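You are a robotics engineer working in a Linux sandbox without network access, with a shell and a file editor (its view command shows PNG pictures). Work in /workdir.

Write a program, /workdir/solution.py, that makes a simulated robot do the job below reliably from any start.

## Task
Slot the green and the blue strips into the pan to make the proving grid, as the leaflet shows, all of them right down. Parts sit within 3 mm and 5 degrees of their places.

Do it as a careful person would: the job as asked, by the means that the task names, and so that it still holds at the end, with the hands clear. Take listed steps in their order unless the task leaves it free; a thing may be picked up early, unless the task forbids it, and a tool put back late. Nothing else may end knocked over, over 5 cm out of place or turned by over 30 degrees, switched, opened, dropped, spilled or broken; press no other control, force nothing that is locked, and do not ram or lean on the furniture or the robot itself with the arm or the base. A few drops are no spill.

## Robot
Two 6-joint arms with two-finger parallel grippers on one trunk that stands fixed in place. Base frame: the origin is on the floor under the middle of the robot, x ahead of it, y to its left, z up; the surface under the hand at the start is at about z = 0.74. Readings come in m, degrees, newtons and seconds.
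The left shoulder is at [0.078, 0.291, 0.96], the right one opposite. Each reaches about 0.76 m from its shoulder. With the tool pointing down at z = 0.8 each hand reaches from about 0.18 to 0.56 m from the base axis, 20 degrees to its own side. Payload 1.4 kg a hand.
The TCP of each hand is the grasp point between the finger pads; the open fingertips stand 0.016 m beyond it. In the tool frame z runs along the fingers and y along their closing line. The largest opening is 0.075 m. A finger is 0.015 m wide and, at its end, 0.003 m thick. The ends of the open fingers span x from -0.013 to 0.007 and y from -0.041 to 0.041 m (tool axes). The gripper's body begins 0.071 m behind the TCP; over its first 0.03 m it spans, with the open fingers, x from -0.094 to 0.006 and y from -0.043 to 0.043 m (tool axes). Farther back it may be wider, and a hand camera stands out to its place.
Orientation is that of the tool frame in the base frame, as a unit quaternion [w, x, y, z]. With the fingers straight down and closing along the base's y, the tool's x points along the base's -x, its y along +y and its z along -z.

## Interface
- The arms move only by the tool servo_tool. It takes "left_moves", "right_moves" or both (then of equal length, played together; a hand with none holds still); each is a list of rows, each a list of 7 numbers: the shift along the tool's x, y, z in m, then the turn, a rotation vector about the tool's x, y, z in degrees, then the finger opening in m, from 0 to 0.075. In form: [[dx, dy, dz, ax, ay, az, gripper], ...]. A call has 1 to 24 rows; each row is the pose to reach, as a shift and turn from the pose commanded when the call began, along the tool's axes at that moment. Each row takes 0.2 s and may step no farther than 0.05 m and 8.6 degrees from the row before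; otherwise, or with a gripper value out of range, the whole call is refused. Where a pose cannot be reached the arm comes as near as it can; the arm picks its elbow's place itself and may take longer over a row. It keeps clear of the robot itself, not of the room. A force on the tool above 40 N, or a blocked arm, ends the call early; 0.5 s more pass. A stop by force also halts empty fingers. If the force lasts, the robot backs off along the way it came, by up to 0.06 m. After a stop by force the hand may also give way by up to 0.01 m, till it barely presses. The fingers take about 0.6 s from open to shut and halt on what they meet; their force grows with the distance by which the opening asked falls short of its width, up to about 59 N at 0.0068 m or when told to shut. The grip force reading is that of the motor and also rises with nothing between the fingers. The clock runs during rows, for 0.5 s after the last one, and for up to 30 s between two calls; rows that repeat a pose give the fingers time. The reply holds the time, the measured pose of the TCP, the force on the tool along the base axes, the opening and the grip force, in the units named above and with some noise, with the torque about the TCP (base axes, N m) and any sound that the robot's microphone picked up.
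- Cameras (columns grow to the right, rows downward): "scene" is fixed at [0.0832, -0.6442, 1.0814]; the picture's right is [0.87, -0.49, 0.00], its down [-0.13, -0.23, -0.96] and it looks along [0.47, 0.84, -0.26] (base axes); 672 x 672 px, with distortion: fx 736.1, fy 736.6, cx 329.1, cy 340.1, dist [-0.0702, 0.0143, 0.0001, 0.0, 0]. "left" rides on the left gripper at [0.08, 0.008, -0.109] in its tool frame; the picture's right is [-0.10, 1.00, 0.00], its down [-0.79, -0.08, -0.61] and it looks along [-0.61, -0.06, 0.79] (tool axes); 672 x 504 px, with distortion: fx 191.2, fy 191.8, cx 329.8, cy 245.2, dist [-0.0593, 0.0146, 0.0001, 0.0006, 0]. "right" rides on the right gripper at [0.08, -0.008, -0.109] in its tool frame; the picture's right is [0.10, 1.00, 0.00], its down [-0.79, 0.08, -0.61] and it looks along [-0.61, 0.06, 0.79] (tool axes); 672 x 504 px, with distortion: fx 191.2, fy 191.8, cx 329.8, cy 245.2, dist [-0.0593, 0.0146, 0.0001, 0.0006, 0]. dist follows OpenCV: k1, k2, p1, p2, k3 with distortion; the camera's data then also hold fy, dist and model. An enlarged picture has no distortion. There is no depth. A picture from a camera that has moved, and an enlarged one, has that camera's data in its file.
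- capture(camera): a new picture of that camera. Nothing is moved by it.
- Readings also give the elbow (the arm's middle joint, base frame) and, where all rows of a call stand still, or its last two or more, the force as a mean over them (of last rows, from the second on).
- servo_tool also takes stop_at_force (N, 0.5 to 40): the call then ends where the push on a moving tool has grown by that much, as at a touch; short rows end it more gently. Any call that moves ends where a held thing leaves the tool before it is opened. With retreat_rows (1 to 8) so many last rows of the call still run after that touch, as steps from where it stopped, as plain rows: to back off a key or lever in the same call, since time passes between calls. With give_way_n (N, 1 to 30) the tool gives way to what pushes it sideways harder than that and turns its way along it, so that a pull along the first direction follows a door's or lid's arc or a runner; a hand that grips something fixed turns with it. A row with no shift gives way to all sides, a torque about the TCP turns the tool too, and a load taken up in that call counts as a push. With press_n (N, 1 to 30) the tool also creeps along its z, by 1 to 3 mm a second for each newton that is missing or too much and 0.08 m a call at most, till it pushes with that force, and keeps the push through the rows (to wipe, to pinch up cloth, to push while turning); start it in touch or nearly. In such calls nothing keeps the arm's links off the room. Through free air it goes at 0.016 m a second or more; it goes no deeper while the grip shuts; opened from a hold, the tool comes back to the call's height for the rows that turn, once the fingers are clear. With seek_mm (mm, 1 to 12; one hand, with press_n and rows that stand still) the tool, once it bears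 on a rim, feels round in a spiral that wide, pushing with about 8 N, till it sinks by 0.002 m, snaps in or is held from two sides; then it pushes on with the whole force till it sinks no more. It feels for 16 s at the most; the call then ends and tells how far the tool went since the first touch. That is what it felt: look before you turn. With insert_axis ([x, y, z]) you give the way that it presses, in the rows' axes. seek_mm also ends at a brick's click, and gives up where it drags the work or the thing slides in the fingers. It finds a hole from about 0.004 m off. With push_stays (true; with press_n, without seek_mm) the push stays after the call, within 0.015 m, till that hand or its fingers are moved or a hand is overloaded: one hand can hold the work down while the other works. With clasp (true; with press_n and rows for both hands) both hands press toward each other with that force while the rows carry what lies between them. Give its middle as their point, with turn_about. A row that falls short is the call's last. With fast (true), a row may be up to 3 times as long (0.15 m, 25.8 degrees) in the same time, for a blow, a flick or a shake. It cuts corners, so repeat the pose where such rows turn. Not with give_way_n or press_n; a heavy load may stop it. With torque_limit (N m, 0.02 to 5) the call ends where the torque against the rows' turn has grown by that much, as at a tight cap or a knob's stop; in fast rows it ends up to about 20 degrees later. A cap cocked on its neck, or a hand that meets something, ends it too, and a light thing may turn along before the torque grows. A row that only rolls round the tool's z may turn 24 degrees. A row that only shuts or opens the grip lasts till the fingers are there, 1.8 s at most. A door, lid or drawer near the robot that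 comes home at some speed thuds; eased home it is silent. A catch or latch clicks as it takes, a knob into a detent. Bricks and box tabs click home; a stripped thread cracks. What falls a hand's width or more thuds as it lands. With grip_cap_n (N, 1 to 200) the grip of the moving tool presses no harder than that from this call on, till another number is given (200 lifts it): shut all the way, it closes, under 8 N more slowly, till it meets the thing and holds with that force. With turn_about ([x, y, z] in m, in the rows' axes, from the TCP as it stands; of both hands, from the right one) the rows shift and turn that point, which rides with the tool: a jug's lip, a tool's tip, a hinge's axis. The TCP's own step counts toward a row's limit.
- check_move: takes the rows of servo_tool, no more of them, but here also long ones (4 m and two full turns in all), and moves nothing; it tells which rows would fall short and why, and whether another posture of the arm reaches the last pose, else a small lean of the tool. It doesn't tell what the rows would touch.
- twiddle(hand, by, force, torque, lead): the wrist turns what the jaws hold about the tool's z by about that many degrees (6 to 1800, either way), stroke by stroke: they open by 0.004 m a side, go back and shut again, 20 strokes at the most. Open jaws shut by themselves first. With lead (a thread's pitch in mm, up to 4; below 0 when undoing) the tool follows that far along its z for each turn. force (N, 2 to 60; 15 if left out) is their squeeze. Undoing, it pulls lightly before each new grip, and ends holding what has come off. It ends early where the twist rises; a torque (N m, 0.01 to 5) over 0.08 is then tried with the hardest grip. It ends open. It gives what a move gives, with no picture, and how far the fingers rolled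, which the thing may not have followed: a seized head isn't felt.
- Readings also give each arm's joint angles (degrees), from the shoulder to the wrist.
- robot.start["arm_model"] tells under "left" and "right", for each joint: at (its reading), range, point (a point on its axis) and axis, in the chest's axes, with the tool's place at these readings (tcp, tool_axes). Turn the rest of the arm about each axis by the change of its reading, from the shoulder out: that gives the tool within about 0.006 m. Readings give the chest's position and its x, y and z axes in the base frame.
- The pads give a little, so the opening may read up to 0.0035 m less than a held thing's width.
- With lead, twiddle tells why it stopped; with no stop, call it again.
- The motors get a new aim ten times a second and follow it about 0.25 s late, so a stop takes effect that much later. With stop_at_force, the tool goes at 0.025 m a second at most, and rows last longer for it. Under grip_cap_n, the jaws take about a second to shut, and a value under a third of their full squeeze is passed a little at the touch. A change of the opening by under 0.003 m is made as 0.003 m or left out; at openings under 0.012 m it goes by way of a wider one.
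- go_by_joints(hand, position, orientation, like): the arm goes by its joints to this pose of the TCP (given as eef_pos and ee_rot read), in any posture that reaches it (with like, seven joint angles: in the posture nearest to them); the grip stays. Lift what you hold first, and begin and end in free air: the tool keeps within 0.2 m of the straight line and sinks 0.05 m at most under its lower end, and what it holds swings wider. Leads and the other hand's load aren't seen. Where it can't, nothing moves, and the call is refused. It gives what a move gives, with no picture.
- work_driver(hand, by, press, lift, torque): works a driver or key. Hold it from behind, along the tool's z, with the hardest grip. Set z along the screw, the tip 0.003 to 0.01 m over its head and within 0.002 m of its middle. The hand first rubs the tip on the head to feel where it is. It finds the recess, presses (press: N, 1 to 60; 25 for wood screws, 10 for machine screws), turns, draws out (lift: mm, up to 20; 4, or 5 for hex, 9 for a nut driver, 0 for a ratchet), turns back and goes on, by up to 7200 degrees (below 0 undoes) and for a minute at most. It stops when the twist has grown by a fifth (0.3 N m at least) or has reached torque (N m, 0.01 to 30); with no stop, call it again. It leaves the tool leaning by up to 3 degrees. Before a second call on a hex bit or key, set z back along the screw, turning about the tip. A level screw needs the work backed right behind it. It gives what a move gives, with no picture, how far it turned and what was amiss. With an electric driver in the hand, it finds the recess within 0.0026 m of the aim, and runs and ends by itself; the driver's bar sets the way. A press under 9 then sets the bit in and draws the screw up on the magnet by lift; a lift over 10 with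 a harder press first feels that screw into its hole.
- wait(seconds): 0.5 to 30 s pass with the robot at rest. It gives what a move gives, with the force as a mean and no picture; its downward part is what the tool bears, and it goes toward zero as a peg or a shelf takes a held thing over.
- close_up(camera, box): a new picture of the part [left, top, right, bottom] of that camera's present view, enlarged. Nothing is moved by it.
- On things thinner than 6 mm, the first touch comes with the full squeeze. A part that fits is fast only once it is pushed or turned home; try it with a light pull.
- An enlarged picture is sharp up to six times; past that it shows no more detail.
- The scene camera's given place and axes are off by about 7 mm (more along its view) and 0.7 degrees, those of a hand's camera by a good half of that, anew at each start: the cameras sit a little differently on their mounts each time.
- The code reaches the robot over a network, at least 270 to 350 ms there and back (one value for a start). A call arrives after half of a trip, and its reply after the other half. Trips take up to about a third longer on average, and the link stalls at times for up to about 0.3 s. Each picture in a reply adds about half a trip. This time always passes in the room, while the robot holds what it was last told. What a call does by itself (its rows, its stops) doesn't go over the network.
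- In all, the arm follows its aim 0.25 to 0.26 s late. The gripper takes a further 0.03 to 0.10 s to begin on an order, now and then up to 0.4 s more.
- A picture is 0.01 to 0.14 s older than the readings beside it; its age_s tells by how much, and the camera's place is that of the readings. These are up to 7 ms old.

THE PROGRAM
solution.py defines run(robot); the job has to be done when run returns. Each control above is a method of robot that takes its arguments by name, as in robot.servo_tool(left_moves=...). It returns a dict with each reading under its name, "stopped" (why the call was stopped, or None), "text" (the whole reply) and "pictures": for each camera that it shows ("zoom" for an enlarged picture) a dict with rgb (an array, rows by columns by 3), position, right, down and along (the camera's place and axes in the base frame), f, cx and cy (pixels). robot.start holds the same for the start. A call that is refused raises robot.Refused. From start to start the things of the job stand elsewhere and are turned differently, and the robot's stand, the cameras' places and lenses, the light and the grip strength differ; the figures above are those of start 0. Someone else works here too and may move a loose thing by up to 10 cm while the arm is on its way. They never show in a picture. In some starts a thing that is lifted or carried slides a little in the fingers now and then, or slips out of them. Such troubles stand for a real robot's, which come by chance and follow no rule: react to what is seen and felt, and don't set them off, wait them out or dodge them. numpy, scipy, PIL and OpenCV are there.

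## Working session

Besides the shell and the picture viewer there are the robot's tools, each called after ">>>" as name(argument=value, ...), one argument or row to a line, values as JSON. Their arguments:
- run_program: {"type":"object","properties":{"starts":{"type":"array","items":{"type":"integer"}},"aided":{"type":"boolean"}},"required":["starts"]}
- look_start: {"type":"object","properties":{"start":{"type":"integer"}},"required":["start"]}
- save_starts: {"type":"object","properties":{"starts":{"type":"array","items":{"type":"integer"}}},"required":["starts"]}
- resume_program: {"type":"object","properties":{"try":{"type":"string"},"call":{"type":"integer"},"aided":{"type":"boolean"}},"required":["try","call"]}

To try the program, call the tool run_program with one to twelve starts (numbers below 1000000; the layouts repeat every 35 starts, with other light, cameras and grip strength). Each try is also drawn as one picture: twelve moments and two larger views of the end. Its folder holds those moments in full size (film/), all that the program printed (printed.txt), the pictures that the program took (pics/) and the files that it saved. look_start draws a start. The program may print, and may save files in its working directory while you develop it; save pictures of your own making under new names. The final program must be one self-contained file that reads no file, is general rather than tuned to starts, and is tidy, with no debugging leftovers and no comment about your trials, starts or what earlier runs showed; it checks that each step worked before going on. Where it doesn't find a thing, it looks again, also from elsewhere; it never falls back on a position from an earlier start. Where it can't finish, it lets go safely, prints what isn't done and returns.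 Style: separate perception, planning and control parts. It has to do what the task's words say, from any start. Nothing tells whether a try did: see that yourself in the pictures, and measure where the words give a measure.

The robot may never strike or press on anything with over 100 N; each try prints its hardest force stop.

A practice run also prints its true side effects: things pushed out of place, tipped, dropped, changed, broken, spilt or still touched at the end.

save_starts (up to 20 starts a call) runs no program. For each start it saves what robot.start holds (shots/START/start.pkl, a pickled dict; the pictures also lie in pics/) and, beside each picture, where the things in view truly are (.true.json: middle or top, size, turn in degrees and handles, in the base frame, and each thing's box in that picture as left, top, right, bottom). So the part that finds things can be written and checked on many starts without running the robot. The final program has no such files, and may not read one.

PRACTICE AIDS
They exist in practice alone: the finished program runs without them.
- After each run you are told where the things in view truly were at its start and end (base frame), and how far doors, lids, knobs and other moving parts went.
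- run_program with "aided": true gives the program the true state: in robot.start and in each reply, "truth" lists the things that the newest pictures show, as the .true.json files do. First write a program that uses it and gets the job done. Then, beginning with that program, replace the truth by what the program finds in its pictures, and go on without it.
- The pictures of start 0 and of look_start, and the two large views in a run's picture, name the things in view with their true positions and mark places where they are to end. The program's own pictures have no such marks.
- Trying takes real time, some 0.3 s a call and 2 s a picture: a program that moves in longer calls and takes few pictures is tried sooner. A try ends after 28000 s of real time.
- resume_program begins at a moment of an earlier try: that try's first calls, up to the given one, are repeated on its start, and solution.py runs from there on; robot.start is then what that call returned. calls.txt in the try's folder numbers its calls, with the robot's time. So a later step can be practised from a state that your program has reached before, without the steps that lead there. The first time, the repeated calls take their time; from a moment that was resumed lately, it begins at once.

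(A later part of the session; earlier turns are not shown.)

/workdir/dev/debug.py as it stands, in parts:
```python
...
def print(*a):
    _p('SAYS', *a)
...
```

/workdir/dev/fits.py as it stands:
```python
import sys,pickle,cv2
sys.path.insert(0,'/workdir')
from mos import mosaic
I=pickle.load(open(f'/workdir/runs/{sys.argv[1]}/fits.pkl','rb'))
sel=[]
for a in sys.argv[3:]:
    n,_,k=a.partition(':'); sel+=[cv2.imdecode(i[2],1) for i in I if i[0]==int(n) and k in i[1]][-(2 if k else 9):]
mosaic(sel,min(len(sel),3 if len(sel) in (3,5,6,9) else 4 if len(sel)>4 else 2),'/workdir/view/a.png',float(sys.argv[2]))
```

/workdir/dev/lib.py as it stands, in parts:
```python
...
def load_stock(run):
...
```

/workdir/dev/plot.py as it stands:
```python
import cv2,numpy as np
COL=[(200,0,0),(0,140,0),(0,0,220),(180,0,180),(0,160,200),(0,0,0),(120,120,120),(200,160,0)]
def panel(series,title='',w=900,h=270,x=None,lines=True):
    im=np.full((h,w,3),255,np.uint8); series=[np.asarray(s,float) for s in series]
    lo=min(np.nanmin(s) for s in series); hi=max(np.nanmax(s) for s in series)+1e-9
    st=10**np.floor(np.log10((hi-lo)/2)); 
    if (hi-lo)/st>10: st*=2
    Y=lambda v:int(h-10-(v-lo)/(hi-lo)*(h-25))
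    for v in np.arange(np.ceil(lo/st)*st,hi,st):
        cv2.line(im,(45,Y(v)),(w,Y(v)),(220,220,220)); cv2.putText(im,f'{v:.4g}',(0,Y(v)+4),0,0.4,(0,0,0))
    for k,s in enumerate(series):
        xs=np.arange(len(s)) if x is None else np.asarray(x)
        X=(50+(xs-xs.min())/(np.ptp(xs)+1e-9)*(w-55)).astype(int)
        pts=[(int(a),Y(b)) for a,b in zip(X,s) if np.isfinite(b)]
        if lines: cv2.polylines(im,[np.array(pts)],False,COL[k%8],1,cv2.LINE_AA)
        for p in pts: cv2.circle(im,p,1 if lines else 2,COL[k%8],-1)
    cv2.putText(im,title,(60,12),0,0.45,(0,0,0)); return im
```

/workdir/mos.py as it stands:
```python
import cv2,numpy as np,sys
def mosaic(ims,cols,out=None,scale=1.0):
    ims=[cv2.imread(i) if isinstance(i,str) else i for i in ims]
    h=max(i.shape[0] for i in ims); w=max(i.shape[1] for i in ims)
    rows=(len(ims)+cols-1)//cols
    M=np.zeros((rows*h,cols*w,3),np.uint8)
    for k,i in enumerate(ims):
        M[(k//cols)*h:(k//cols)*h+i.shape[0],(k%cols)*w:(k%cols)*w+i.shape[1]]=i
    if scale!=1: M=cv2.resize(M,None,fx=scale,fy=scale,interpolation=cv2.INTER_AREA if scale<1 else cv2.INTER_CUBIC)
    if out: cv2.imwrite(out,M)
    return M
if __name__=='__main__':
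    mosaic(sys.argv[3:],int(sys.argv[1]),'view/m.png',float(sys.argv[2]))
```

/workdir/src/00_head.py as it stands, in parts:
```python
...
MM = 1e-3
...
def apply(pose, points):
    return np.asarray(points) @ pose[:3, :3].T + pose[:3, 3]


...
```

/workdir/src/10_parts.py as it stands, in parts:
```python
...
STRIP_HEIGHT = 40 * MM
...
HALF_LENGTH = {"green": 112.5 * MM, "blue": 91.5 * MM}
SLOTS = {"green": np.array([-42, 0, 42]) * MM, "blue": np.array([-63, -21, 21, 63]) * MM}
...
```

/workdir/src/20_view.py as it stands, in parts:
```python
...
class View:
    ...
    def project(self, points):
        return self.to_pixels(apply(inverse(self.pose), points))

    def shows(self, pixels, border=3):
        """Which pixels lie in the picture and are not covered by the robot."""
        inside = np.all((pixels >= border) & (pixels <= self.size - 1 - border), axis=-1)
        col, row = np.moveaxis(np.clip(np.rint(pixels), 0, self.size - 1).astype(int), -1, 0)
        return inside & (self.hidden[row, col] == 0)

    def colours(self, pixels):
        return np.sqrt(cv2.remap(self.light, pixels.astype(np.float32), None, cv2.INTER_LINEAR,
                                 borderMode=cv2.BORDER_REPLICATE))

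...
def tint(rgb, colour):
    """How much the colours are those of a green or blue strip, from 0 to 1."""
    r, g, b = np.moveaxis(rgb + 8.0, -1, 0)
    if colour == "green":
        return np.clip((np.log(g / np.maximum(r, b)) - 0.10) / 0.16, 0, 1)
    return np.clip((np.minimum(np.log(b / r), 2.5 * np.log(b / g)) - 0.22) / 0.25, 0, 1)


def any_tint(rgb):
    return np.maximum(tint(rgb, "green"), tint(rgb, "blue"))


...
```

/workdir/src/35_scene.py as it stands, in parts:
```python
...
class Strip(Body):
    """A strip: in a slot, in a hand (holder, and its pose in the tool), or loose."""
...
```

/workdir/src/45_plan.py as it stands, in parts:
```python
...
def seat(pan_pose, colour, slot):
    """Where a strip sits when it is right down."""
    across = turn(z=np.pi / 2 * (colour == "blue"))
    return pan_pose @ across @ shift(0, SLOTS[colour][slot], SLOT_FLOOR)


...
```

```bash
cd /workdir && cat dev/debug.py; echo ------; cat dev/drop.py; echo ------; cat dev/lib.py; echo -----; cat dev/t2.py; echo ----; cat dev/ed.py; cat ev.sh seg.sh tr.sh; ls runs | tail -30; ls dev
```

```text
# ---- development instrumentation (not part of the final file) ----
import pickle as _pickle, time as _time, traceback as _tb, os as _os
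np.set_printoptions(precision=1, suppress=True, linewidth=220)
_U = np.r_[[MM]*3, [DEG]*3]
_LOG, _N, _OUT = [], [0], []
def _p(*a):
    _OUT.append(f'[{_N[0]}] ' + ' '.join(str(x) for x in a))
_print = print
def print(*a):
    _p('SAYS', *a)
class _Spy:
    def __init__(s, robot):
        s.r = robot; s.start = robot.start; s.Refused = robot.Refused; s.t = 0; s.keep('start', {}, robot.start)
    def keep(s, name, kw, r):
        c = dict(r); c['pictures'] = {k: {a: b for a, b in p.items() if a != 'rgb'} for k, p in r.get('pictures', {}).items()}
        _LOG.append((name, kw, c))
    def __getattr__(s, name):
        def f(**kw):
            r = getattr(s.r, name)(**kw); _N[0] += 1; s.keep(name, kw, r); s.t = r.get('time_s', s.t)
            if r.get('stopped'): _p('STOPPED', r['stopped'])
            for k in r:
                if 'sound' in k or 'heard' in k: _p('SOUND', k, r[k])
            return r
        return f
def _draw(view, fit, text):
    im = np.ascontiguousarray(view.rgb[..., ::-1]).astype(np.uint8)
    cv2.drawContours(im, cv2.findContours(view.hidden, cv2.RETR_LIST, cv2.CHAIN_APPROX_SIMPLE)[0], -1, (160, 0, 160))
    for m in fit.matches:
        if m.view is view:
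            for p, h in zip(view.project(apply(m.body.pose, m.points)), m.hits()):
                cv2.circle(im, tuple(np.rint(p).astype(int)), 0, (0, 255, 255) if h else (0, 0, 255), -1)
    cv2.putText(im, text, (5, 18), 0, 0.55, (255, 255, 255), 3); cv2.putText(im, text, (5, 18), 0, 0.55, (0, 0, 0), 1)
    return im
_IMS = []
_bf = best_fit
def best_fit(views, bodies, scene, trials, *enough):
    t = _time.time(); thing, (before, _) = next(iter(trials[0][1].items()))
    fit = _bf(views, bodies, scene, trials, *enough)
    text = f'{bodies[0].kind}x{len(bodies)} sup {fit.support:.2f} sc {fit.score:.2f} n {fit.samples}'
    _p('   fit', type(thing).__name__, text, 'moved', offset(before, thing.pose) / _U, f'f={views[0].focal[0]:.0f} {_time.time()-t:.1f}s')
    for v in views[:2]: _IMS.append((_N[0], text, cv2.imencode('.jpg', _draw(v, fit, f'{_N[0]} {text}'), [cv2.IMWRITE_JPEG_QUALITY, 88])[1]))
    return fit
def _pp(P): return f'{P[:3,3]/MM} ypr {Rotation.from_matrix(P[:3,:3]).as_euler("ZYX",degrees=True)}'
def _wrap(cls, name, after=None, before=None):
    if not hasattr(cls, name): return
    f = getattr(cls, name)
    def g(self, *a, **k):
        if before: before(self, *a, **k)
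        r = f(self, *a, **k)
        if after: after(self, r, *a, **k)
        return r
    setattr(cls, name, g)
_STOCK = []
def _state(job, ok, *a, **k):
    _p('SURVEY', len(job.scene.strips), *[f'{arm.hand} dq {arm.joint_error / DEG}' for arm in job.arms])
    for b in job.scene.bodies():
        if getattr(b, 'slot', None) is None: _p(b.kind, _pp(b.pose), 'astray' * (b.kind != 'pan' and not job.scene.in_rack(b)), 'held' * bool(getattr(b, 'holder', 0)))
    e = [np.abs(end_errors(b.kind, inverse(seat(job.scene.pan.pose, b.kind, b.slot) @ shift(z=.04)) @ b.pose @ shift(z=.04))).max(0) / MM for b in job.scene.seated()]
    if e: _p('seated', [b.kind[0] + str(b.slot) for b in job.scene.seated()], 'worst', np.max(e, 0))
_wrap(Job, 'survey', _state)
def _keep_stock(sc, views):
    _STOCK.append(dict(n=_N[0], pan=sc.pan.pose, strips=[(s.kind, s.pose, not sc.in_rack(s), s.slot, bool(s.holder)) for s in sc.strips],
        views=[dict(pose=v.pose, focal=v.focal, centre=v.centre, distortion=v.distortion, rgb=cv2.imencode('.png', np.rint(v.rgb).astype(np.uint8))[1], hidden=cv2.imencode('.png', v.hidden)[1]) for v in views]))
_wrap(Scene, 'take_stock', before=_keep_stock)
_wrap(Job, 'watch', lambda j, r, arm, strip, slot: _p('WATCH', strip.kind, f'x {r[0,3]/MM:.1f} y', end_errors(strip.kind, r)[:, 1] / MM, 'z', end_errors(strip.kind, r)[:, 2] / MM, 'tool', _pp(inverse(strip.in_tool)) if strip.holder else None, 'F', arm.reading[arm.hand + '_wrist_force']))
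_wrap(Job, 'set_down', before=lambda j: _p('TAKE: set_down', bool(j.scene.held())))
_wrap(Job, 'press_home', lambda j, r, arm, strip, slot: _p('SEATED', strip.kind, strip.slot))
_wrap(Job, 'take', lambda j, r, arm, strip, *a, **k: _p('PICKED', strip.kind, _pp(strip.pose), 'opening', arm.opening(), arm.reading[arm.hand + '_finger_force']),
      lambda j, arm, strip, place, hold: _p('take' if j.scene.in_rack(strip) else 'TAKE', arm.hand, _pp(hold), 'tool', _pp(place @ hold)))
_wrap(Arm, 'haul', lambda arm, r, s, e: _p('HAULED', arm.hand, _pp(s), _pp(e), 'at', _pp(arm.pose())))
_wrap(Scene, 'find_pan', lambda sc, r, *a, **k: _p('   fit FIND_PAN', None if r is None else _pp(r)))
_wrap(Arm, 'seen_at', lambda arm, r, p: _p('   fit residue', arm.hand, to_twist(arm.fixes[-1][1]) / _U))
_plan_post = plan_post
def plan_post(*a):
    r = _plan_post(*a); _p('POST', None if r is None else _pp(r)); return r
_run = run
def run(robot):
    spy = _Spy(robot); t = _time.process_time()
    try: _run(spy)
    except Exception: _p('CRASH', _tb.format_exc())
    _p('END robot time', spy.t, 'cpu', round(_time.process_time() - t))
    _pickle.dump(_STOCK, open('stock.pkl', 'wb')); _pickle.dump(_LOG, open('log.pkl', 'wb')); _pickle.dump(_IMS, open('fits.pkl', 'wb')); open('trace.txt', 'w').write('\n'.join(_OUT) + '\n')
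    _print('; '.join(l.strip().split('\n')[-1].replace('SAYS Looking again: ','').replace('stopped in row','')[:70] for l in _OUT if 'CRASH' in l or 'SAYS' in l)[-400:])
------

# ---- fault injection: open the fingers once or twice during a carry ----
_DROP = dict(n=0)
_insert = Job.insert
def _insert_drop(job, arm, strip, place):
    if 'rng' not in _DROP:
        _DROP['rng'] = rng = np.random.default_rng(int(abs(arm.robot.start['left_eef_pos'][0] * 1e4 + arm.robot.start['right_eef_pos'][2] * 1e7)))
        _DROP['at'] = {int(rng.integers(1, 4)), int(rng.integers(5, 9))}
    _DROP['n'] += 1
    if _DROP['n'] in _DROP['at']:
        rows = arm.line(arm.command, arm.command_for(shift(z=CARRY_HEIGHT) @ place @ inverse(strip.in_tool)), 0.025)
        k = int(_DROP['rng'].integers(0, len(rows)))
        _p('INJECT drop', strip.kind, k, 'of', len(rows))
        rows = (rows + rows[-1:] * 3)[:k + 3]
        with contextlib.suppress(Trouble): arm.play(rows, [0] * k + [0.012] * 3)
        arm.play([arm.command] * 3)
        raise Trouble('injected drop')
    return _insert(job, arm, strip, place)
Job.insert = _insert_drop
------
import glob,sys,pickle,time,json
sys.path.insert(0,'/workdir'); sys.path.insert(0,'/workdir/dev')
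for f in sorted(glob.glob('/workdir/src/*.py')): exec(compile(open(f).read(),f,'exec'),globals())
from mos import mosaic
from plot import panel
np.set_printoptions(precision=2,suppress=True,linewidth=200)
U=np.r_[[MM]*3,[DEG]*3]
def draw(view,fit=None,k=1,bodies=(),text=''):
    im=np.ascontiguousarray(view.rgb[...,::-1]).astype(np.uint8); im[view.hidden>0]=im[view.hidden>0]//2+np.array([50,0,50],np.uint8)
    im=cv2.resize(im,None,fx=k,fy=k,interpolation=cv2.INTER_CUBIC)
    ms=[m for m in fit.matches if m.view is view] if fit else [EdgeMatch(view,b,bodies,3) for b in bodies]
    for m in ms:
        if not len(m.points): continue
        for p,h in zip(view.project(apply(m.body.pose,m.points)),m.hits()):
            cv2.circle(im,tuple(np.rint((p+0.5)*k-0.5).astype(int)),0 if k<2 else 1,(0,255,255) if h else (0,0,255),-1)
    cv2.putText(im,text,(5,18),0,0.55,(255,255,255),2); cv2.putText(im,text,(5,18),0,0.55,(0,0,0),1)
    return im
def true_bodies(things):
    out=[]
    for t in things:
        for k in SHAPES:
            if k in t['name'].split(): out.append(Body(k,shift(t['centre'][0],t['centre'][1],t['foot_top_z'][0])@turn(z=t['yaw']*DEG)))
    return out
def load_stock(run):
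    out=pickle.load(open(f'/workdir/runs/{run}/stock.pkl','rb'))
    for st in out:
        vs=[]
        for d in st['views']:
            P=d['pose']
            v=View(dict(right=P[:3,0],down=P[:3,1],along=P[:3,2],position=P[:3,3],f=d['focal'][0],fy=d['focal'][1],cx=d['centre'][0]+.5,cy=d['centre'][1]+.5,dist=d['distortion'],rgb=cv2.imdecode(d['rgb'],1)))
            v.hidden=cv2.imdecode(d['hidden'],0); vs.append(v)
        st['views']=vs
    return out
-----
from lib import *
class R: pass
def world(s):
    r=R(); r.start=pickle.load(open(f'shots/{s}/start.pkl','rb')); th={}
    for c in ['scene','left','right']:
        for x in json.load(open(f'shots/{s}/pics/000_{c}.true.json'))['things']: th[tuple(x['centre'])]=x
    B=true_bodies(th.values()); pan=[b for b in B if b.kind=='pan'][0]
    return r,pan,[b for b in B if b is not pan]
def one(s):
    r,pan,B=world(s); arms=[Arm(r,h) for h in HANDS]; W={'green':arms[0],'blue':arms[1]}; t=time.time()
    out=f'{s} n{len(B)} rack {B[0].pose[0,3]:.2f} {max(b.pose[1,3] for b in B if b.kind=="blue"):.2f} yaw {heading(pan.pose)/DEG%180:.0f}'
    for k in range(4):
        sl=pan_slack(pan.pose,W); out+=f' ({pan.pose[0,3]*1000:.0f},{pan.pose[1,3]*1000:.0f}) {max(sl/DEG,-9):.0f}'
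        if sl>LEAST_SLACK: break
        h=plan_haul(pan.pose,arms,W,B)
        if h is None: out+=' NONE'; break
        d=(h[3]-h[2])[:3,3]; pan.pose=shift(*(d-unit(d)*0.01))@pan.pose; out+=' '+h[0].hand[0]
    return out+f' {time.time()-t:.0f}s'
if __name__=='__main__':
    from multiprocessing import Pool
    print('\n'.join(Pool(2).map(one,range(35))))
----
def sub(p, old, new):
    p='/workdir/'+p; s=open(p).read(); assert s.count(old)==1,(p,old,s.count(old)); open(p,'w').write(s.replace(old,new))
def between(p, a, b, new):
    p='/workdir/'+p; s=open(p).read(); i=s.index(a); j=s.index(b,i+1) if b else len(s); open(p,'w').write(s[:i]+new+s[j:])
#!/bin/bash
# events only
for d in "$@"; do for f in runs/$d/trace.txt; do echo "== $f"; grep -E 'SAYS|INJECT|CRASH|astray|TAKE|SURVEY [0-689]|SOUND|Error' $f | sed -E 's/ (left|right) dq \[[^]]*\]//g; s/SAYS Looking again://' | tr -s ' ' | cut -c1-${W:-150}; done; done
#!/bin/bash
awk -F'[][]' -v a=$2 -v b=$3 '$2>=a && $2<=b' runs/$1/trace.txt | grep -v -e '^  ' | tr -s ' ' | cut -c1-${4:-170}
#!/bin/bash
for d in "$@"; do for f in runs/$d*/trace.txt; do echo "== $f"; grep -v -e '   fit' -e '^  File' -e '^    ' $f | cut -c1-200; done; done
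016_start8
016_start9
017_start11
017_start13
017_start17
017_start18
017_start19
017_start20
017_start21
017_start22
017_start23
017_start24
017_start25
017_start26
018_start0
018_start1
018_start2
018_start3
019_start0
019_start2
019_start3
019_start4
019_start5
019_start6
020_start0
020_start2
020_start3
020_start4
020_start5
020_start6
an10.py
an11.py
an2.py
an3.py
an4.py
an5.py
an6.py
an7.py
an8.py
an9.py
base0.py
cal0.pkl
cal0b.pkl
cal15b.pkl
cal6b.pkl
calls.py
debug.py
drop.py
e2.py
e3.py
e4.py
e5.py
e6.py
e7.py
ed.py
fits.py
geo.py
lib.py
plot.py
slides.py
src_v1
t1.py
t2.py
t3.py
t4.py
```

```bash
cd /workdir && ./ev.sh 020_start6; ./ev.sh 020_start5; ./ev.sh 020_start3 | head -20
```

```text
== runs/020_start6/trace.txt
[167] INJECT drop green 9 of 14
[169] injected drop
[195] green [381.6 130.3 770.4] ypr [-81.2 -4.7 74.1] astray 
[197] TAKE left [-53. 14. 20.] ypr [-180. 0. -90.] tool [358. 181.6 784.9] ypr [ 98.8 4.7 -164.1]
[212] TAKE right [-5.4 0. 34. ] ypr [180. 10. 180.] tool [328.1 -20.7 882.4] ypr [ -32.9 7.3 -134.3]
[276] the pan is not where it was
[293] blue [ 351.1 -300. 885.2] ypr [-0.4 6. -0.1] astray held
[293] green [400.3 29.9 741.7] ypr [98.8 -0.3 0.6] astray 
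[293] TAKE: set_down True
[304] TAKE right [-5.4 0. 34. ] ypr [180. 10. 180.] tool [401.5 24.4 775.7] ypr [-81.2 10.3 180. ]
[343] blue [ 484.7 -150.2 747. ] ypr [179.1 -0.5 -2.4] astray 
[343] green [399.4 30.8 745.2] ypr [99. -0.5 0.1] astray 
[343] blue [ 298. -297.6 740.6] ypr [-59.7 0. -0.2] astray 
[345] TAKE right [-5.4 0. 34. ] ypr [180. 10. 180.] tool [400.4 25.2 779.1] ypr [-81. 10.5 180. ]
[382] TAKE right [-26.4 0. 34. ] ypr [180. 10. 180.] tool [ 458.6 -150.9 781.2] ypr [ 179.1 9.5 -180. ]
[395] INJECT drop blue 6 of 11
[397] injected drop
[423] blue [ 298.3 -296.9 740.8] ypr [120.3 -0.1 -0.1] astray 
[423] blue [ 349.1 -159.9 752.3] ypr [-174.2 6.2 87.9] astray 
[425] TAKE left [84. 14. 20.] ypr [-180. 0. -90.] tool [ 262.5 -149.2 757.9] ypr [ 5.8 -6.2 -177.9]
[440] the left hand did not get hold of a blue strip
[467] blue [ 297.4 -296.7 741.2] ypr [120.2 -0.2 -0.2] astray 
[467] blue [ 348.4 -159.7 752.6] ypr [-174.3 6. 87. ] astray 
[469] TAKE right [-30. -14. 20.] ypr [180. 0. 90.] tool [ 315.2 -143.6 764.5] ypr [-174.3 6. 177. ]
[484] TAKE left [-26.4 0. 34. ] ypr [180. 10. 180.] tool [345.6 34.8 882. ] ypr [ 32.7 7.1 134.3]
[536] TAKE right [-26.4 0. 34. ] ypr [180. 10. 180.] tool [ 284. -274. 775.3] ypr [120.2 9.8 180. ]
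[668] green [399.9 30.9 786.9] ypr [ 99.1 -0.1 179.9] astray 
[668] a green strip is not seen under the blue ones
[694] green [359.6 24.4 745.5] ypr [99.2 -0.4 0.4] astray 
[694] green [318.1 18.1 745. ] ypr [99.2 -0.9 0.5] astray 
[694] green [401. 30.5 786.5] ypr [ 99.3 -0.6 179.9] astray 
[694] TAKE: set_down False
[700] TAKE right [-5.4 0. 34. ] ypr [180. 10. 180.] tool [360.7 18.9 779.5] ypr [-80.8 10.4 180. ]
[738] green [318.8 21.2 741.8] ypr [99.4 -2.9 1. ] astray 
[738] green [401.2 31.9 787.5] ypr [ 99.2 -1.2 179.7] astray 
[738] TAKE: set_down False
[744] TAKE right [-5.4 0. 34. ] ypr [180. 10. 180.] tool [320.4 14.3 775.5] ypr [-80.6 12.9 180. ]
[748] a green strip is not where it was
[775] green [399.9 31.7 786.6] ypr [ 99.1 -0.2 179.8] astray 
[775] green [358. 25.3 786.2] ypr [ 98.9 -0.1 -179.7] astray 
[775] a green strip is not seen under the blue ones
[801] green [400. 30.8 787. ] ypr [ -80.9 0.2 -179.9] astray 
[801] a green strip is not seen under the blue ones
[827] green [318.2 20.6 743. ] ypr [99.3 -2.7 1. ] astray 
[827] a green strip is not seen under the blue ones
== runs/020_start5/trace.txt
[45] INJECT drop green 2 of 5
[47] injected drop
[73] green [484. 169.4 741.6] ypr [-11.5 0.1 33.2] astray 
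[150] TAKE left [-5.4 0. 34. ] ypr [180. 10. 180.] tool [475.1 152.2 770. ] ypr [163. 8.3 146.4]
[309] INJECT drop blue 2 of 14
[311] injected drop
[337] green [451.2 100.5 787. ] ypr [-11.3 0.1 179.8] astray 
[337] blue [ 484.5 -185.9 758. ] ypr [10.3 0.1 -0.6] astray 
[337] a green strip is not seen under the blue ones
[363] blue [ 484.8 -186.3 758. ] ypr [10.2 -0.1 -0.9] astray 
[365] TAKE right [-26.4 0. 34. ] ypr [180. 10. 180.] tool [ 458.7 -190.5 791.9] ypr [-169.8 10.1 180. ]
[428] the views of the pan do not agree
[454] the views of the pan do not agree
== runs/020_start3/trace.txt
[79] the left hand cannot reach [0.6 0.1 0.8]
[105] the left hand cannot reach [0.6 0.1 0.8]
[131] blue [ 529.3 -135. 747.9] ypr [1. 0.1 1.8] astray 
[131] the left hand cannot reach [0.6 0.1 0.8]
[157] the left hand cannot reach [0.6 0.1 0.8]
[183] the left hand cannot reach [0.6 0.1 0.8]
[209] the left hand cannot reach [0.6 0.1 0.8]
[235] blue [ 528.2 -130.1 748.1] ypr [-179. -0.6 -9.7] astray 
[235] the left hand cannot reach [0.6 0.1 0.8]
[261] the left hand cannot reach [0.6 0.1 0.8]
[287] the left hand cannot reach [0.6 0.1 0.8]
[313] blue [ 527.8 -130. 748.1] ypr [-179. -0.6 -9.7] astray 
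[313] the left hand cannot reach [0.6 0.1 0.8]
[339] blue [ 529.9 -172.2 748.4] ypr [ 0.9 -0.1 0.3] astray 
[339] the left hand cannot reach [0.6 0.1 0.8]
[365] the left hand cannot reach [0.6 0.1 0.8]
[391] the left hand cannot reach [0.6 0.1 0.8]
[417] blue [ 528.2 -129.1 748.1] ypr [-179. -0.6 -10.9] astray 
[417] the left hand cannot reach [0.6 0.1 0.8]
```

```bash
cd /workdir && awk -F'[][]' '$2>=268 && $2<=296' runs/020_start6/trace.txt | tr -s ' ' | cut -c1-150 | head -60; python3 dev/fits.py 020_start6 1 276 275 293:green
```

```text
[269] fit View panx4 sup 0.65 sc 0.39 n 1582 moved [ 0. 0.2 0.2 0.1 -0. 0. ] f=355 2.5s
[269] fit residue left [-3.8 2.5 -0.1 0.3 0.8 0.1]
[270] fit View panx4 sup 0.57 sc 0.36 n 1352 moved [ 0.5 0.5 1.1 -0.4 0.1 0.2] f=368 3.7s
[270] fit residue right [-3. -0.5 -0.2 0.1 -0.3 0.1]
[270] fit Strip bluex1 sup 0.65 sc 0.33 n 293 moved [-1.6 -0.2 -0.1 -0.5 0.5 0.2] f=355 1.6s
[270] WATCH blue x -3.4 y [0.2 1.3] z [54.5 44. ] tool [-25.6 0.1 36.5] ypr [179.9 10.8 179.6] F [-0.3, -1.0, -1.0]
[272] fit View panx4 sup 0.65 sc 0.38 n 1574 moved [0. 0.1 0. 0. 0. 0. ] f=355 2.4s
[272] fit residue left [-3.8 2.5 -0.1 0.3 0.9 0.1]
[273] fit View panx4 sup 0.57 sc 0.37 n 1334 moved [ 0.2 -0.4 -1.3 0.4 -0.1 -0.2] f=360 2.6s
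[273] fit residue right [-1.1 -0.6 -0.4 0.3 0. -0. ]
[273] fit Strip bluex1 sup 0.69 sc 0.36 n 294 moved [ 1.5 0.1 -0.2 0.3 -0.3 -0.2] f=355 0.2s
[273] WATCH blue x -3.6 y [-0.1 -0.6] z [52.2 42.2] tool [-26.9 0.1 36.8] ypr [-179.8 10.5 179.9] F [0.6, 1.3, 0.0]
[275] fit View panx4 sup 0.65 sc 0.39 n 1374 moved [-0. 0.8 0.2 0.1 -0. 0.1] f=369 2.3s
[275] fit residue left [-4.3 2.4 -0.3 0.2 1. 0.2]
[276] fit View panx4 sup 0.55 sc 0.36 n 1252 moved [-0.5 0.1 0.2 0. -0.1 -0.1] f=333 3.0s
[276] SAYS Looking again: the pan is not where it was
[282] fit View panx1 sup 0.87 sc 0.58 n 821 moved [-0. -0.3 0.3 -0.1 0. 0. ] f=191 0.6s
[282] fit FIND_PAN [358.5 24.2 740. ] ypr [99.1 -0. 0. ]
[285] fit View panx1 sup 0.87 sc 0.59 n 836 moved [-0. -0.5 0.5 0.1 0. 0. ] f=191 0.3s
[285] fit FIND_PAN [357.6 24.2 740. ] ypr [98.9 0. 0. ]
[288] fit View panx1 sup 0.82 sc 0.53 n 955 moved [ 0. 1.3 -0.8 0.3 -0. -0. ] f=191 1.1s
[288] fit FIND_PAN [357.2 25. 740. ] ypr [99.1 0. -0. ]
[292] fit View panx1 sup 0.86 sc 0.56 n 842 moved [ 0. -0.2 0.1 -0.3 -0. -0.1] f=191 0.4s
[292] fit FIND_PAN [358.7 23.5 740. ] ypr [99.1 -0. 0. ]
[293] fit Strip bluex1 sup 0.57 sc 0.29 n 993 moved [-0.7 -0.3 2.9 -3.8 -0.3 -0. ] f=191 0.4s
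[293] fit Strip bluex1 sup 0.69 sc 0.33 n 665 moved [-0.6 -0.2 -1.2 0.2 -0.1 -0.2] f=191 0.2s
[293] fit Strip bluex1 sup 0.51 sc 0.32 n 679 moved [-0.6 -0.1 -0.2 0.1 -0.2 -0.1] f=191 0.3s
[293] fit Strip greenx1 sup 0.56 sc 0.33 n 983 moved [-1.1 -0.6 -5.3 0.6 -0.3 -0.3] f=191 0.6s
[293] fit Strip greenx1 sup 0.64 sc 0.42 n 1272 moved [-0.5 -0.3 -0.7 0.2 0.1 -0.1] f=191 0.6s
[293] fit Strip greenx1 sup 0.61 sc 0.41 n 1144 moved [-0.6 0.2 -0.8 0.6 0.2 -0.1] f=191 0.5s
[293] SURVEY 7 left dq [ 0.8 -0.9 1.1 -1.6 0.2 0.5] right dq [-0.8 0.2 0.1 1.9 0.3 1. ]
[293] pan [358.1 24.2 740. ] ypr [99.1 -0. 0. ] 
[293] blue [ 351.1 -300. 885.2] ypr [-0.4 6. -0.1] astray held
[293] blue [ 485.9 -151.2 746. ] ypr [178.9 -0.6 -3.7] 
[293] blue [ 485. -187. 741.3] ypr [178.8 -0.4 -0.2] 
[293] blue [ 484.2 -223.6 743.1] ypr [178.7 -0.4 -0. ] 
[293] green [400.3 29.9 741.7] ypr [98.8 -0.3 0.6] astray 
[293] seated ['g1', 'g2'] worst [0.4 0.6 1.2]
[293] TAKE: set_down True
```

View /workdir/view/a.png

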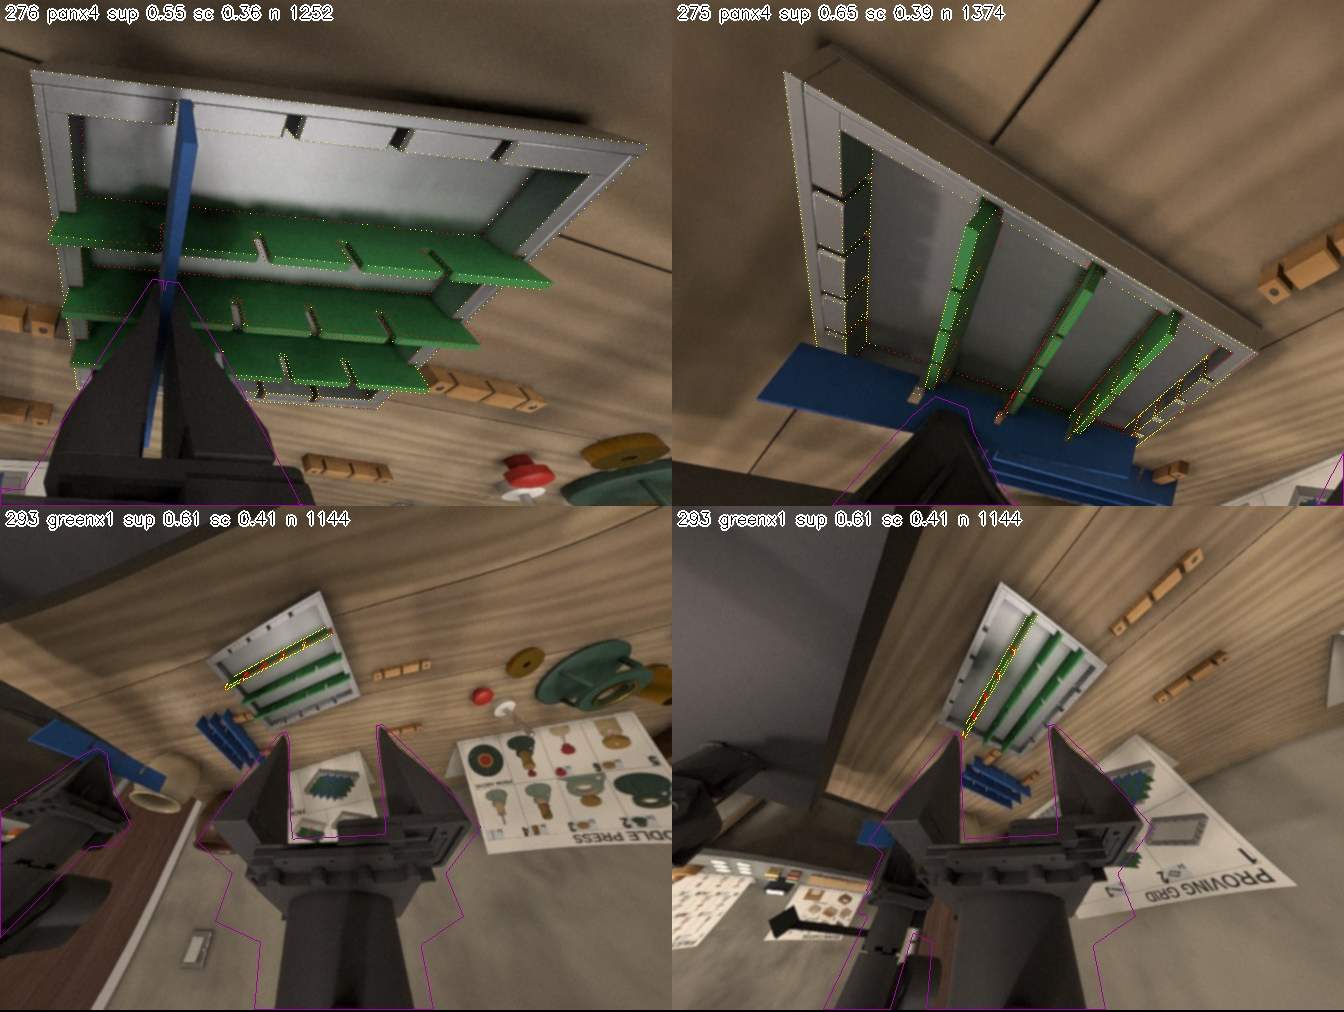

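```bash
cd /workdir && cat > dev/t5.py <<'E'
from lib import *
for run in ['020_start6','020_start5','020_start0','020_start2','020_start4']:
  for st in load_stock(run):
    if not any(s[3] is not None for s in st['strips']): continue
    views=st['views']; out=[]
    for colour in SLOTS:
        for slot in range(len(SLOTS[colour])):
            strip=Strip(colour,seat(st['pan'],colour,slot)); r=[]
            for dz in (1,4):
                top = apply(strip.pose, [(x * HALF_LENGTH[strip.kind], 0, STRIP_HEIGHT - dz*MM) for x in np.linspace(-0.9, 0.9, 20)])
                seen=[];own=[]
                for view in views:
                    pixels = view.project(top); c=view.colours(pixels[None])
                    seen.extend(any_tint(c)[0, view.shows(pixels)] > 0.4); own.extend(tint(c,colour)[0, view.shows(pixels)] > 0.4)
                r.append(f'{np.mean(seen)*100:.0f}'+(f'/{np.mean(own)*100:.0f}' if dz==4 else ''))
            known=any(s[0]==colour and s[3]==slot for s in st['strips'])
            out.append(f'{colour[0]}{slot}{"*" if known else ""}:'+','.join(r))
    print(run[4:],st['n'],' '.join(out))
E
python3 dev/t5.py
```

```text
start6 195 g0*:100,100/100 g1*:93,98/98 g2:0,0/0 b0:35,34/0 b1:33,34/0 b2:21,22/0 b3:15,14/0
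start6 293 g0*:99,100/100 g1*:100,100/100 g2*:100,100/100 b0:16,16/0 b1:19,18/0 b2:19,19/0 b3:20,21/0
start6 343 g0*:100,100/100 g1*:99,100/100 g2*:100,100/100 b0:24,26/0 b1:23,24/0 b2:22,19/0 b3:21,20/0
start6 423 g0*:100,100/100 g1*:100,100/100 g2*:98,100/100 b0:24,23/0 b1:21,22/0 b2:22,20/0 b3:20,20/0
start6 467 g0*:100,100/100 g1*:97,100/100 g2*:98,100/100 b0:23,22/0 b1:22,24/0 b2:20,20/0 b3:17,14/0
start6 668 g0*:74,82/80 g1*:78,84/80 g2*:87,84/80 b0*:100,96/96 b1*:100,95/95 b2*:100,97/97 b3*:99,93/93
start6 694 g0:75,86/80 g1*:79,84/79 g2*:85,82/79 b0*:100,95/95 b1*:100,95/95 b2*:100,96/95 b3*:99,94/93
start6 738 g0:78,84/78 g1*:78,83/78 g2:78,83/77 b0*:99,97/95 b1*:99,98/96 b2*:97,97/95 b3*:96,93/92
start6 775 g0:72,83/80 g1*:75,81/80 g2:84,81/80 b0*:100,98/98 b1*:100,97/97 b2*:99,97/97 b3*:96,94/94
start6 801 g0:74,85/80 g1:76,81/79 g2*:88,83/80 b0*:100,96/96 b1*:100,96/96 b2*:100,96/96 b3*:99,93/93
start6 827 g0:79,85/78 g1*:79,83/78 g2*:83,85/78 b0*:99,97/95 b1*:99,98/96 b2*:98,97/95 b3*:98,94/92
start6 853 g0*:77,84/78 g1*:80,85/80 g2:88,86/80 b0*:99,98/96 b1*:99,100/98 b2*:99,98/96 b3*:94,95/93
start5 337 g0*:74,78/76 g1*:78,81/79 g2*:78,82/78 b0:16,16/0 b1*:100,100/100 b2*:100,100/100 b3*:100,100/100
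start5 363 g0:84,81/81 g1*:84,80/80 g2*:81,81/81 b0:18,18/0 b1*:100,100/100 b2*:100,100/100 b3*:100,100/100
start5 480 g0*:76,76/75 g1*:78,76/75 g2*:80,79/78 b0*:100,100/100 b1*:100,100/100 b2*:100,100/100 b3*:100,100/100
start0 285 g0*:90,89/89 g1*:91,90/90 g2*:91,91/91 b0:19,19/0 b1:23,19/0 b2*:98,96/96 b3*:97,92/92
start0 410 g0*:93,86/86 g1*:94,82/82 g2*:95,83/83 b0*:99,100/100 b1*:99,99/99 b2*:99,100/100 b3*:100,97/97
start2 133 g0*:100,100/100 g1*:100,100/100 g2:11,8/8 b0:16,15/0 b1:19,16/0 b2:20,19/0 b3:24,23/0
start2 359 g0*:78,80/80 g1*:77,82/82 g2*:80,83/82 b0:19,18/0 b1*:100,100/100 b2*:99,100/100 b3*:100,99/99
start2 443 g0*:83,80/80 g1*:84,80/80 g2*:83,83/82 b0*:99,99/99 b1*:100,100/100 b2*:99,100/100 b3*:100,100/100
start4 160 g0:0,0/0 g1:19,16/16 g2*:100,100/100 b0:22,21/0 b1:21,20/0 b2:20,20/0 b3:15,16/0
start4 275 g0*:98,100/100 g1*:99,99/99 g2*:100,99/99 b0:36,32/3 b1:29,25/0 b2:21,19/0 b3:16,18/0
start4 466 g0*:79,77/77 g1*:79,78/78 g2*:78,81/81 b0*:100,100/100 b1*:100,100/100 b2*:100,100/100 b3*:100,100/100
```

```bash
cd /workdir && awk -F'[][]' '$2>=403 && $2<=480' runs/020_start5/trace.txt | grep -E 'FIND_PAN|panx1|SAYS' | tr -s ' ' | cut -c1-100 | paste - - | cut -c1-170 | head -30
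```

```text
[407] fit View panx1 sup 0.75 sc 0.55 n 772 moved [-0. -0.4 0.3 0.1 0. 0.1] f=191 1.5s	[407] fit FIND_PAN [442.5 58.6 740. ] ypr [168.6 0. 0. ]
[410] fit View panx1 sup 0.76 sc 0.53 n 685 moved [ 0. 0.3 -0.2 0.3 -0.1 -0.1] f=191 0.8s	[410] fit FIND_PAN [442.3 60.1 740. ] ypr [168.7 0. 0. ]
[413] fit View panx1 sup 0.67 sc 0.42 n 412 moved [ 0. 1.4 -1. 0.6 -0.3 -0.3] f=191 0.6s	[413] fit FIND_PAN [439.6 59.3 740. ] ypr [168.8 0. -0. ]
[417] fit View panx1 sup 0.74 sc 0.49 n 739 moved [ 0. -1.4 1.2 -0.3 -0.2 -0.2] f=191 0.8s	[417] fit FIND_PAN [444. 61.2 740. ] ypr [168.7 -0. 0. ]
[420] fit View panx1 sup 0.61 sc 0.41 n 539 moved [ 0.2 -7.8 6.4 -2.8 -0.2 -0.2] f=191 0.7s	[420] fit FIND_PAN [445.2 70.8 740. ] ypr [168.8 0. 0. ]
[423] fit View panx1 sup 0.68 sc 0.43 n 355 moved [-0. 0.4 -0.3 -0.4 0.2 0.2] f=191 0.6s	[423] fit FIND_PAN [443.2 57.3 740. ] ypr [168.8 -0. 0. ]
[427] fit View panx1 sup 0.68 sc 0.46 n 783 moved [-0. -1.1 0.9 -0.2 -0.1 -0.1] f=191 0.8s	[427] fit FIND_PAN [443. 57.8 740. ] ypr [168.6 -0. -0. ]
[428] SAYS Looking again: the views of the pan do not agree	[433] fit View panx1 sup 0.69 sc 0.44 n 411 moved [ 0. -0.7 0.6 1.2 -0.5 -0.6] f=191 0.6s
[433] fit FIND_PAN [434.3 59.5 740. ] ypr [169.2 0. -0. ]	[436] fit View panx1 sup 0.69 sc 0.47 n 773 moved [-0. -0.8 0.7 0. -0. -0. ] f=191 0.9s
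[436] fit FIND_PAN [442.9 59.1 740. ] ypr [168.7 0. -0. ]	[439] fit View panx1 sup 0.65 sc 0.45 n 663 moved [-0. -0.8 0.9 0.1 0.1 0.1] f=191 0.8s
[439] fit FIND_PAN [442.2 58.1 740. ] ypr [168.5 -0. 0. ]	[443] fit View panx1 sup 0.67 sc 0.41 n 337 moved [ -0.2 -13.8 10.5 -0.3 1.1 1.5] f=191 0.6s
[443] fit FIND_PAN [434.5 53.5 740. ] ypr [168.4 0. 0. ]	[446] fit View panx1 sup 0.63 sc 0.43 n 598 moved [ 0. -1.6 1.5 -0.3 -0.1 -0.1] f=191 0.7s
[446] fit FIND_PAN [443. 61.1 740. ] ypr [168.7 -0. 0. ]	[449] fit View panx1 sup 0.59 sc 0.40 n 539 moved [ 0. -0.4 0.5 0.2 -0.2 -0.2] f=191 0.7s
[449] fit FIND_PAN [442.4 60.5 740. ] ypr [168.6 -0. -0. ]	[453] fit View panx1 sup 0.79 sc 0.54 n 677 moved [-0. -0.2 0.1 0. -0.1 -0.1] f=191 0.9s
[453] fit FIND_PAN [442.8 58.7 740. ] ypr [168.8 0. -0. ]	[454] SAYS Looking again: the views of the pan do not agree
[459] fit View panx1 sup 0.65 sc 0.44 n 654 moved [-0. -0.6 0.7 0.3 0.1 0.1] f=191 0.9s	[459] fit FIND_PAN [442.2 59.1 740. ] ypr [168.6 -0. 0. ]
[462] fit View panx1 sup 0.78 sc 0.54 n 676 moved [ 0. 0.3 -0.2 0.2 -0.1 -0.1] f=191 1.0s	[462] fit FIND_PAN [442.1 58.6 740. ] ypr [168.7 0. 0. ]
[465] fit View panx1 sup 0.72 sc 0.51 n 672 moved [ 0. 0.4 -0.3 -0. -0.1 -0.1] f=191 0.8s	[465] fit FIND_PAN [443. 59.2 740. ] ypr [168.7 0. -0. ]
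[469] fit View panx1 sup 0.60 sc 0.39 n 549 moved [ 0. -0.7 0.8 0.2 -0.2 -0.2] f=191 0.8s	[469] fit FIND_PAN [442.4 60.6 740. ] ypr [168.7 -0. -0. ]
[472] fit View panx1 sup 0.69 sc 0.44 n 589 moved [-0. 0.5 -0.3 -0. 0.1 0.1] f=191 0.9s	[472] fit FIND_PAN [443.1 59.5 740. ] ypr [168.5 0. -0. ]
[475] fit View panx1 sup 0.68 sc 0.47 n 643 moved [-0. 0.5 -0.4 -0.1 0.1 0.2] f=191 0.8s	[475] fit FIND_PAN [443.9 58.7 740. ] ypr [168.4 0. 0. ]
[479] fit View panx1 sup 0.76 sc 0.55 n 773 moved [-0. -0.6 0.5 0.1 0. 0.1] f=191 0.9s	[479] fit FIND_PAN [442.7 58.3 740. ] ypr [168.5 -0. 0. ]
```

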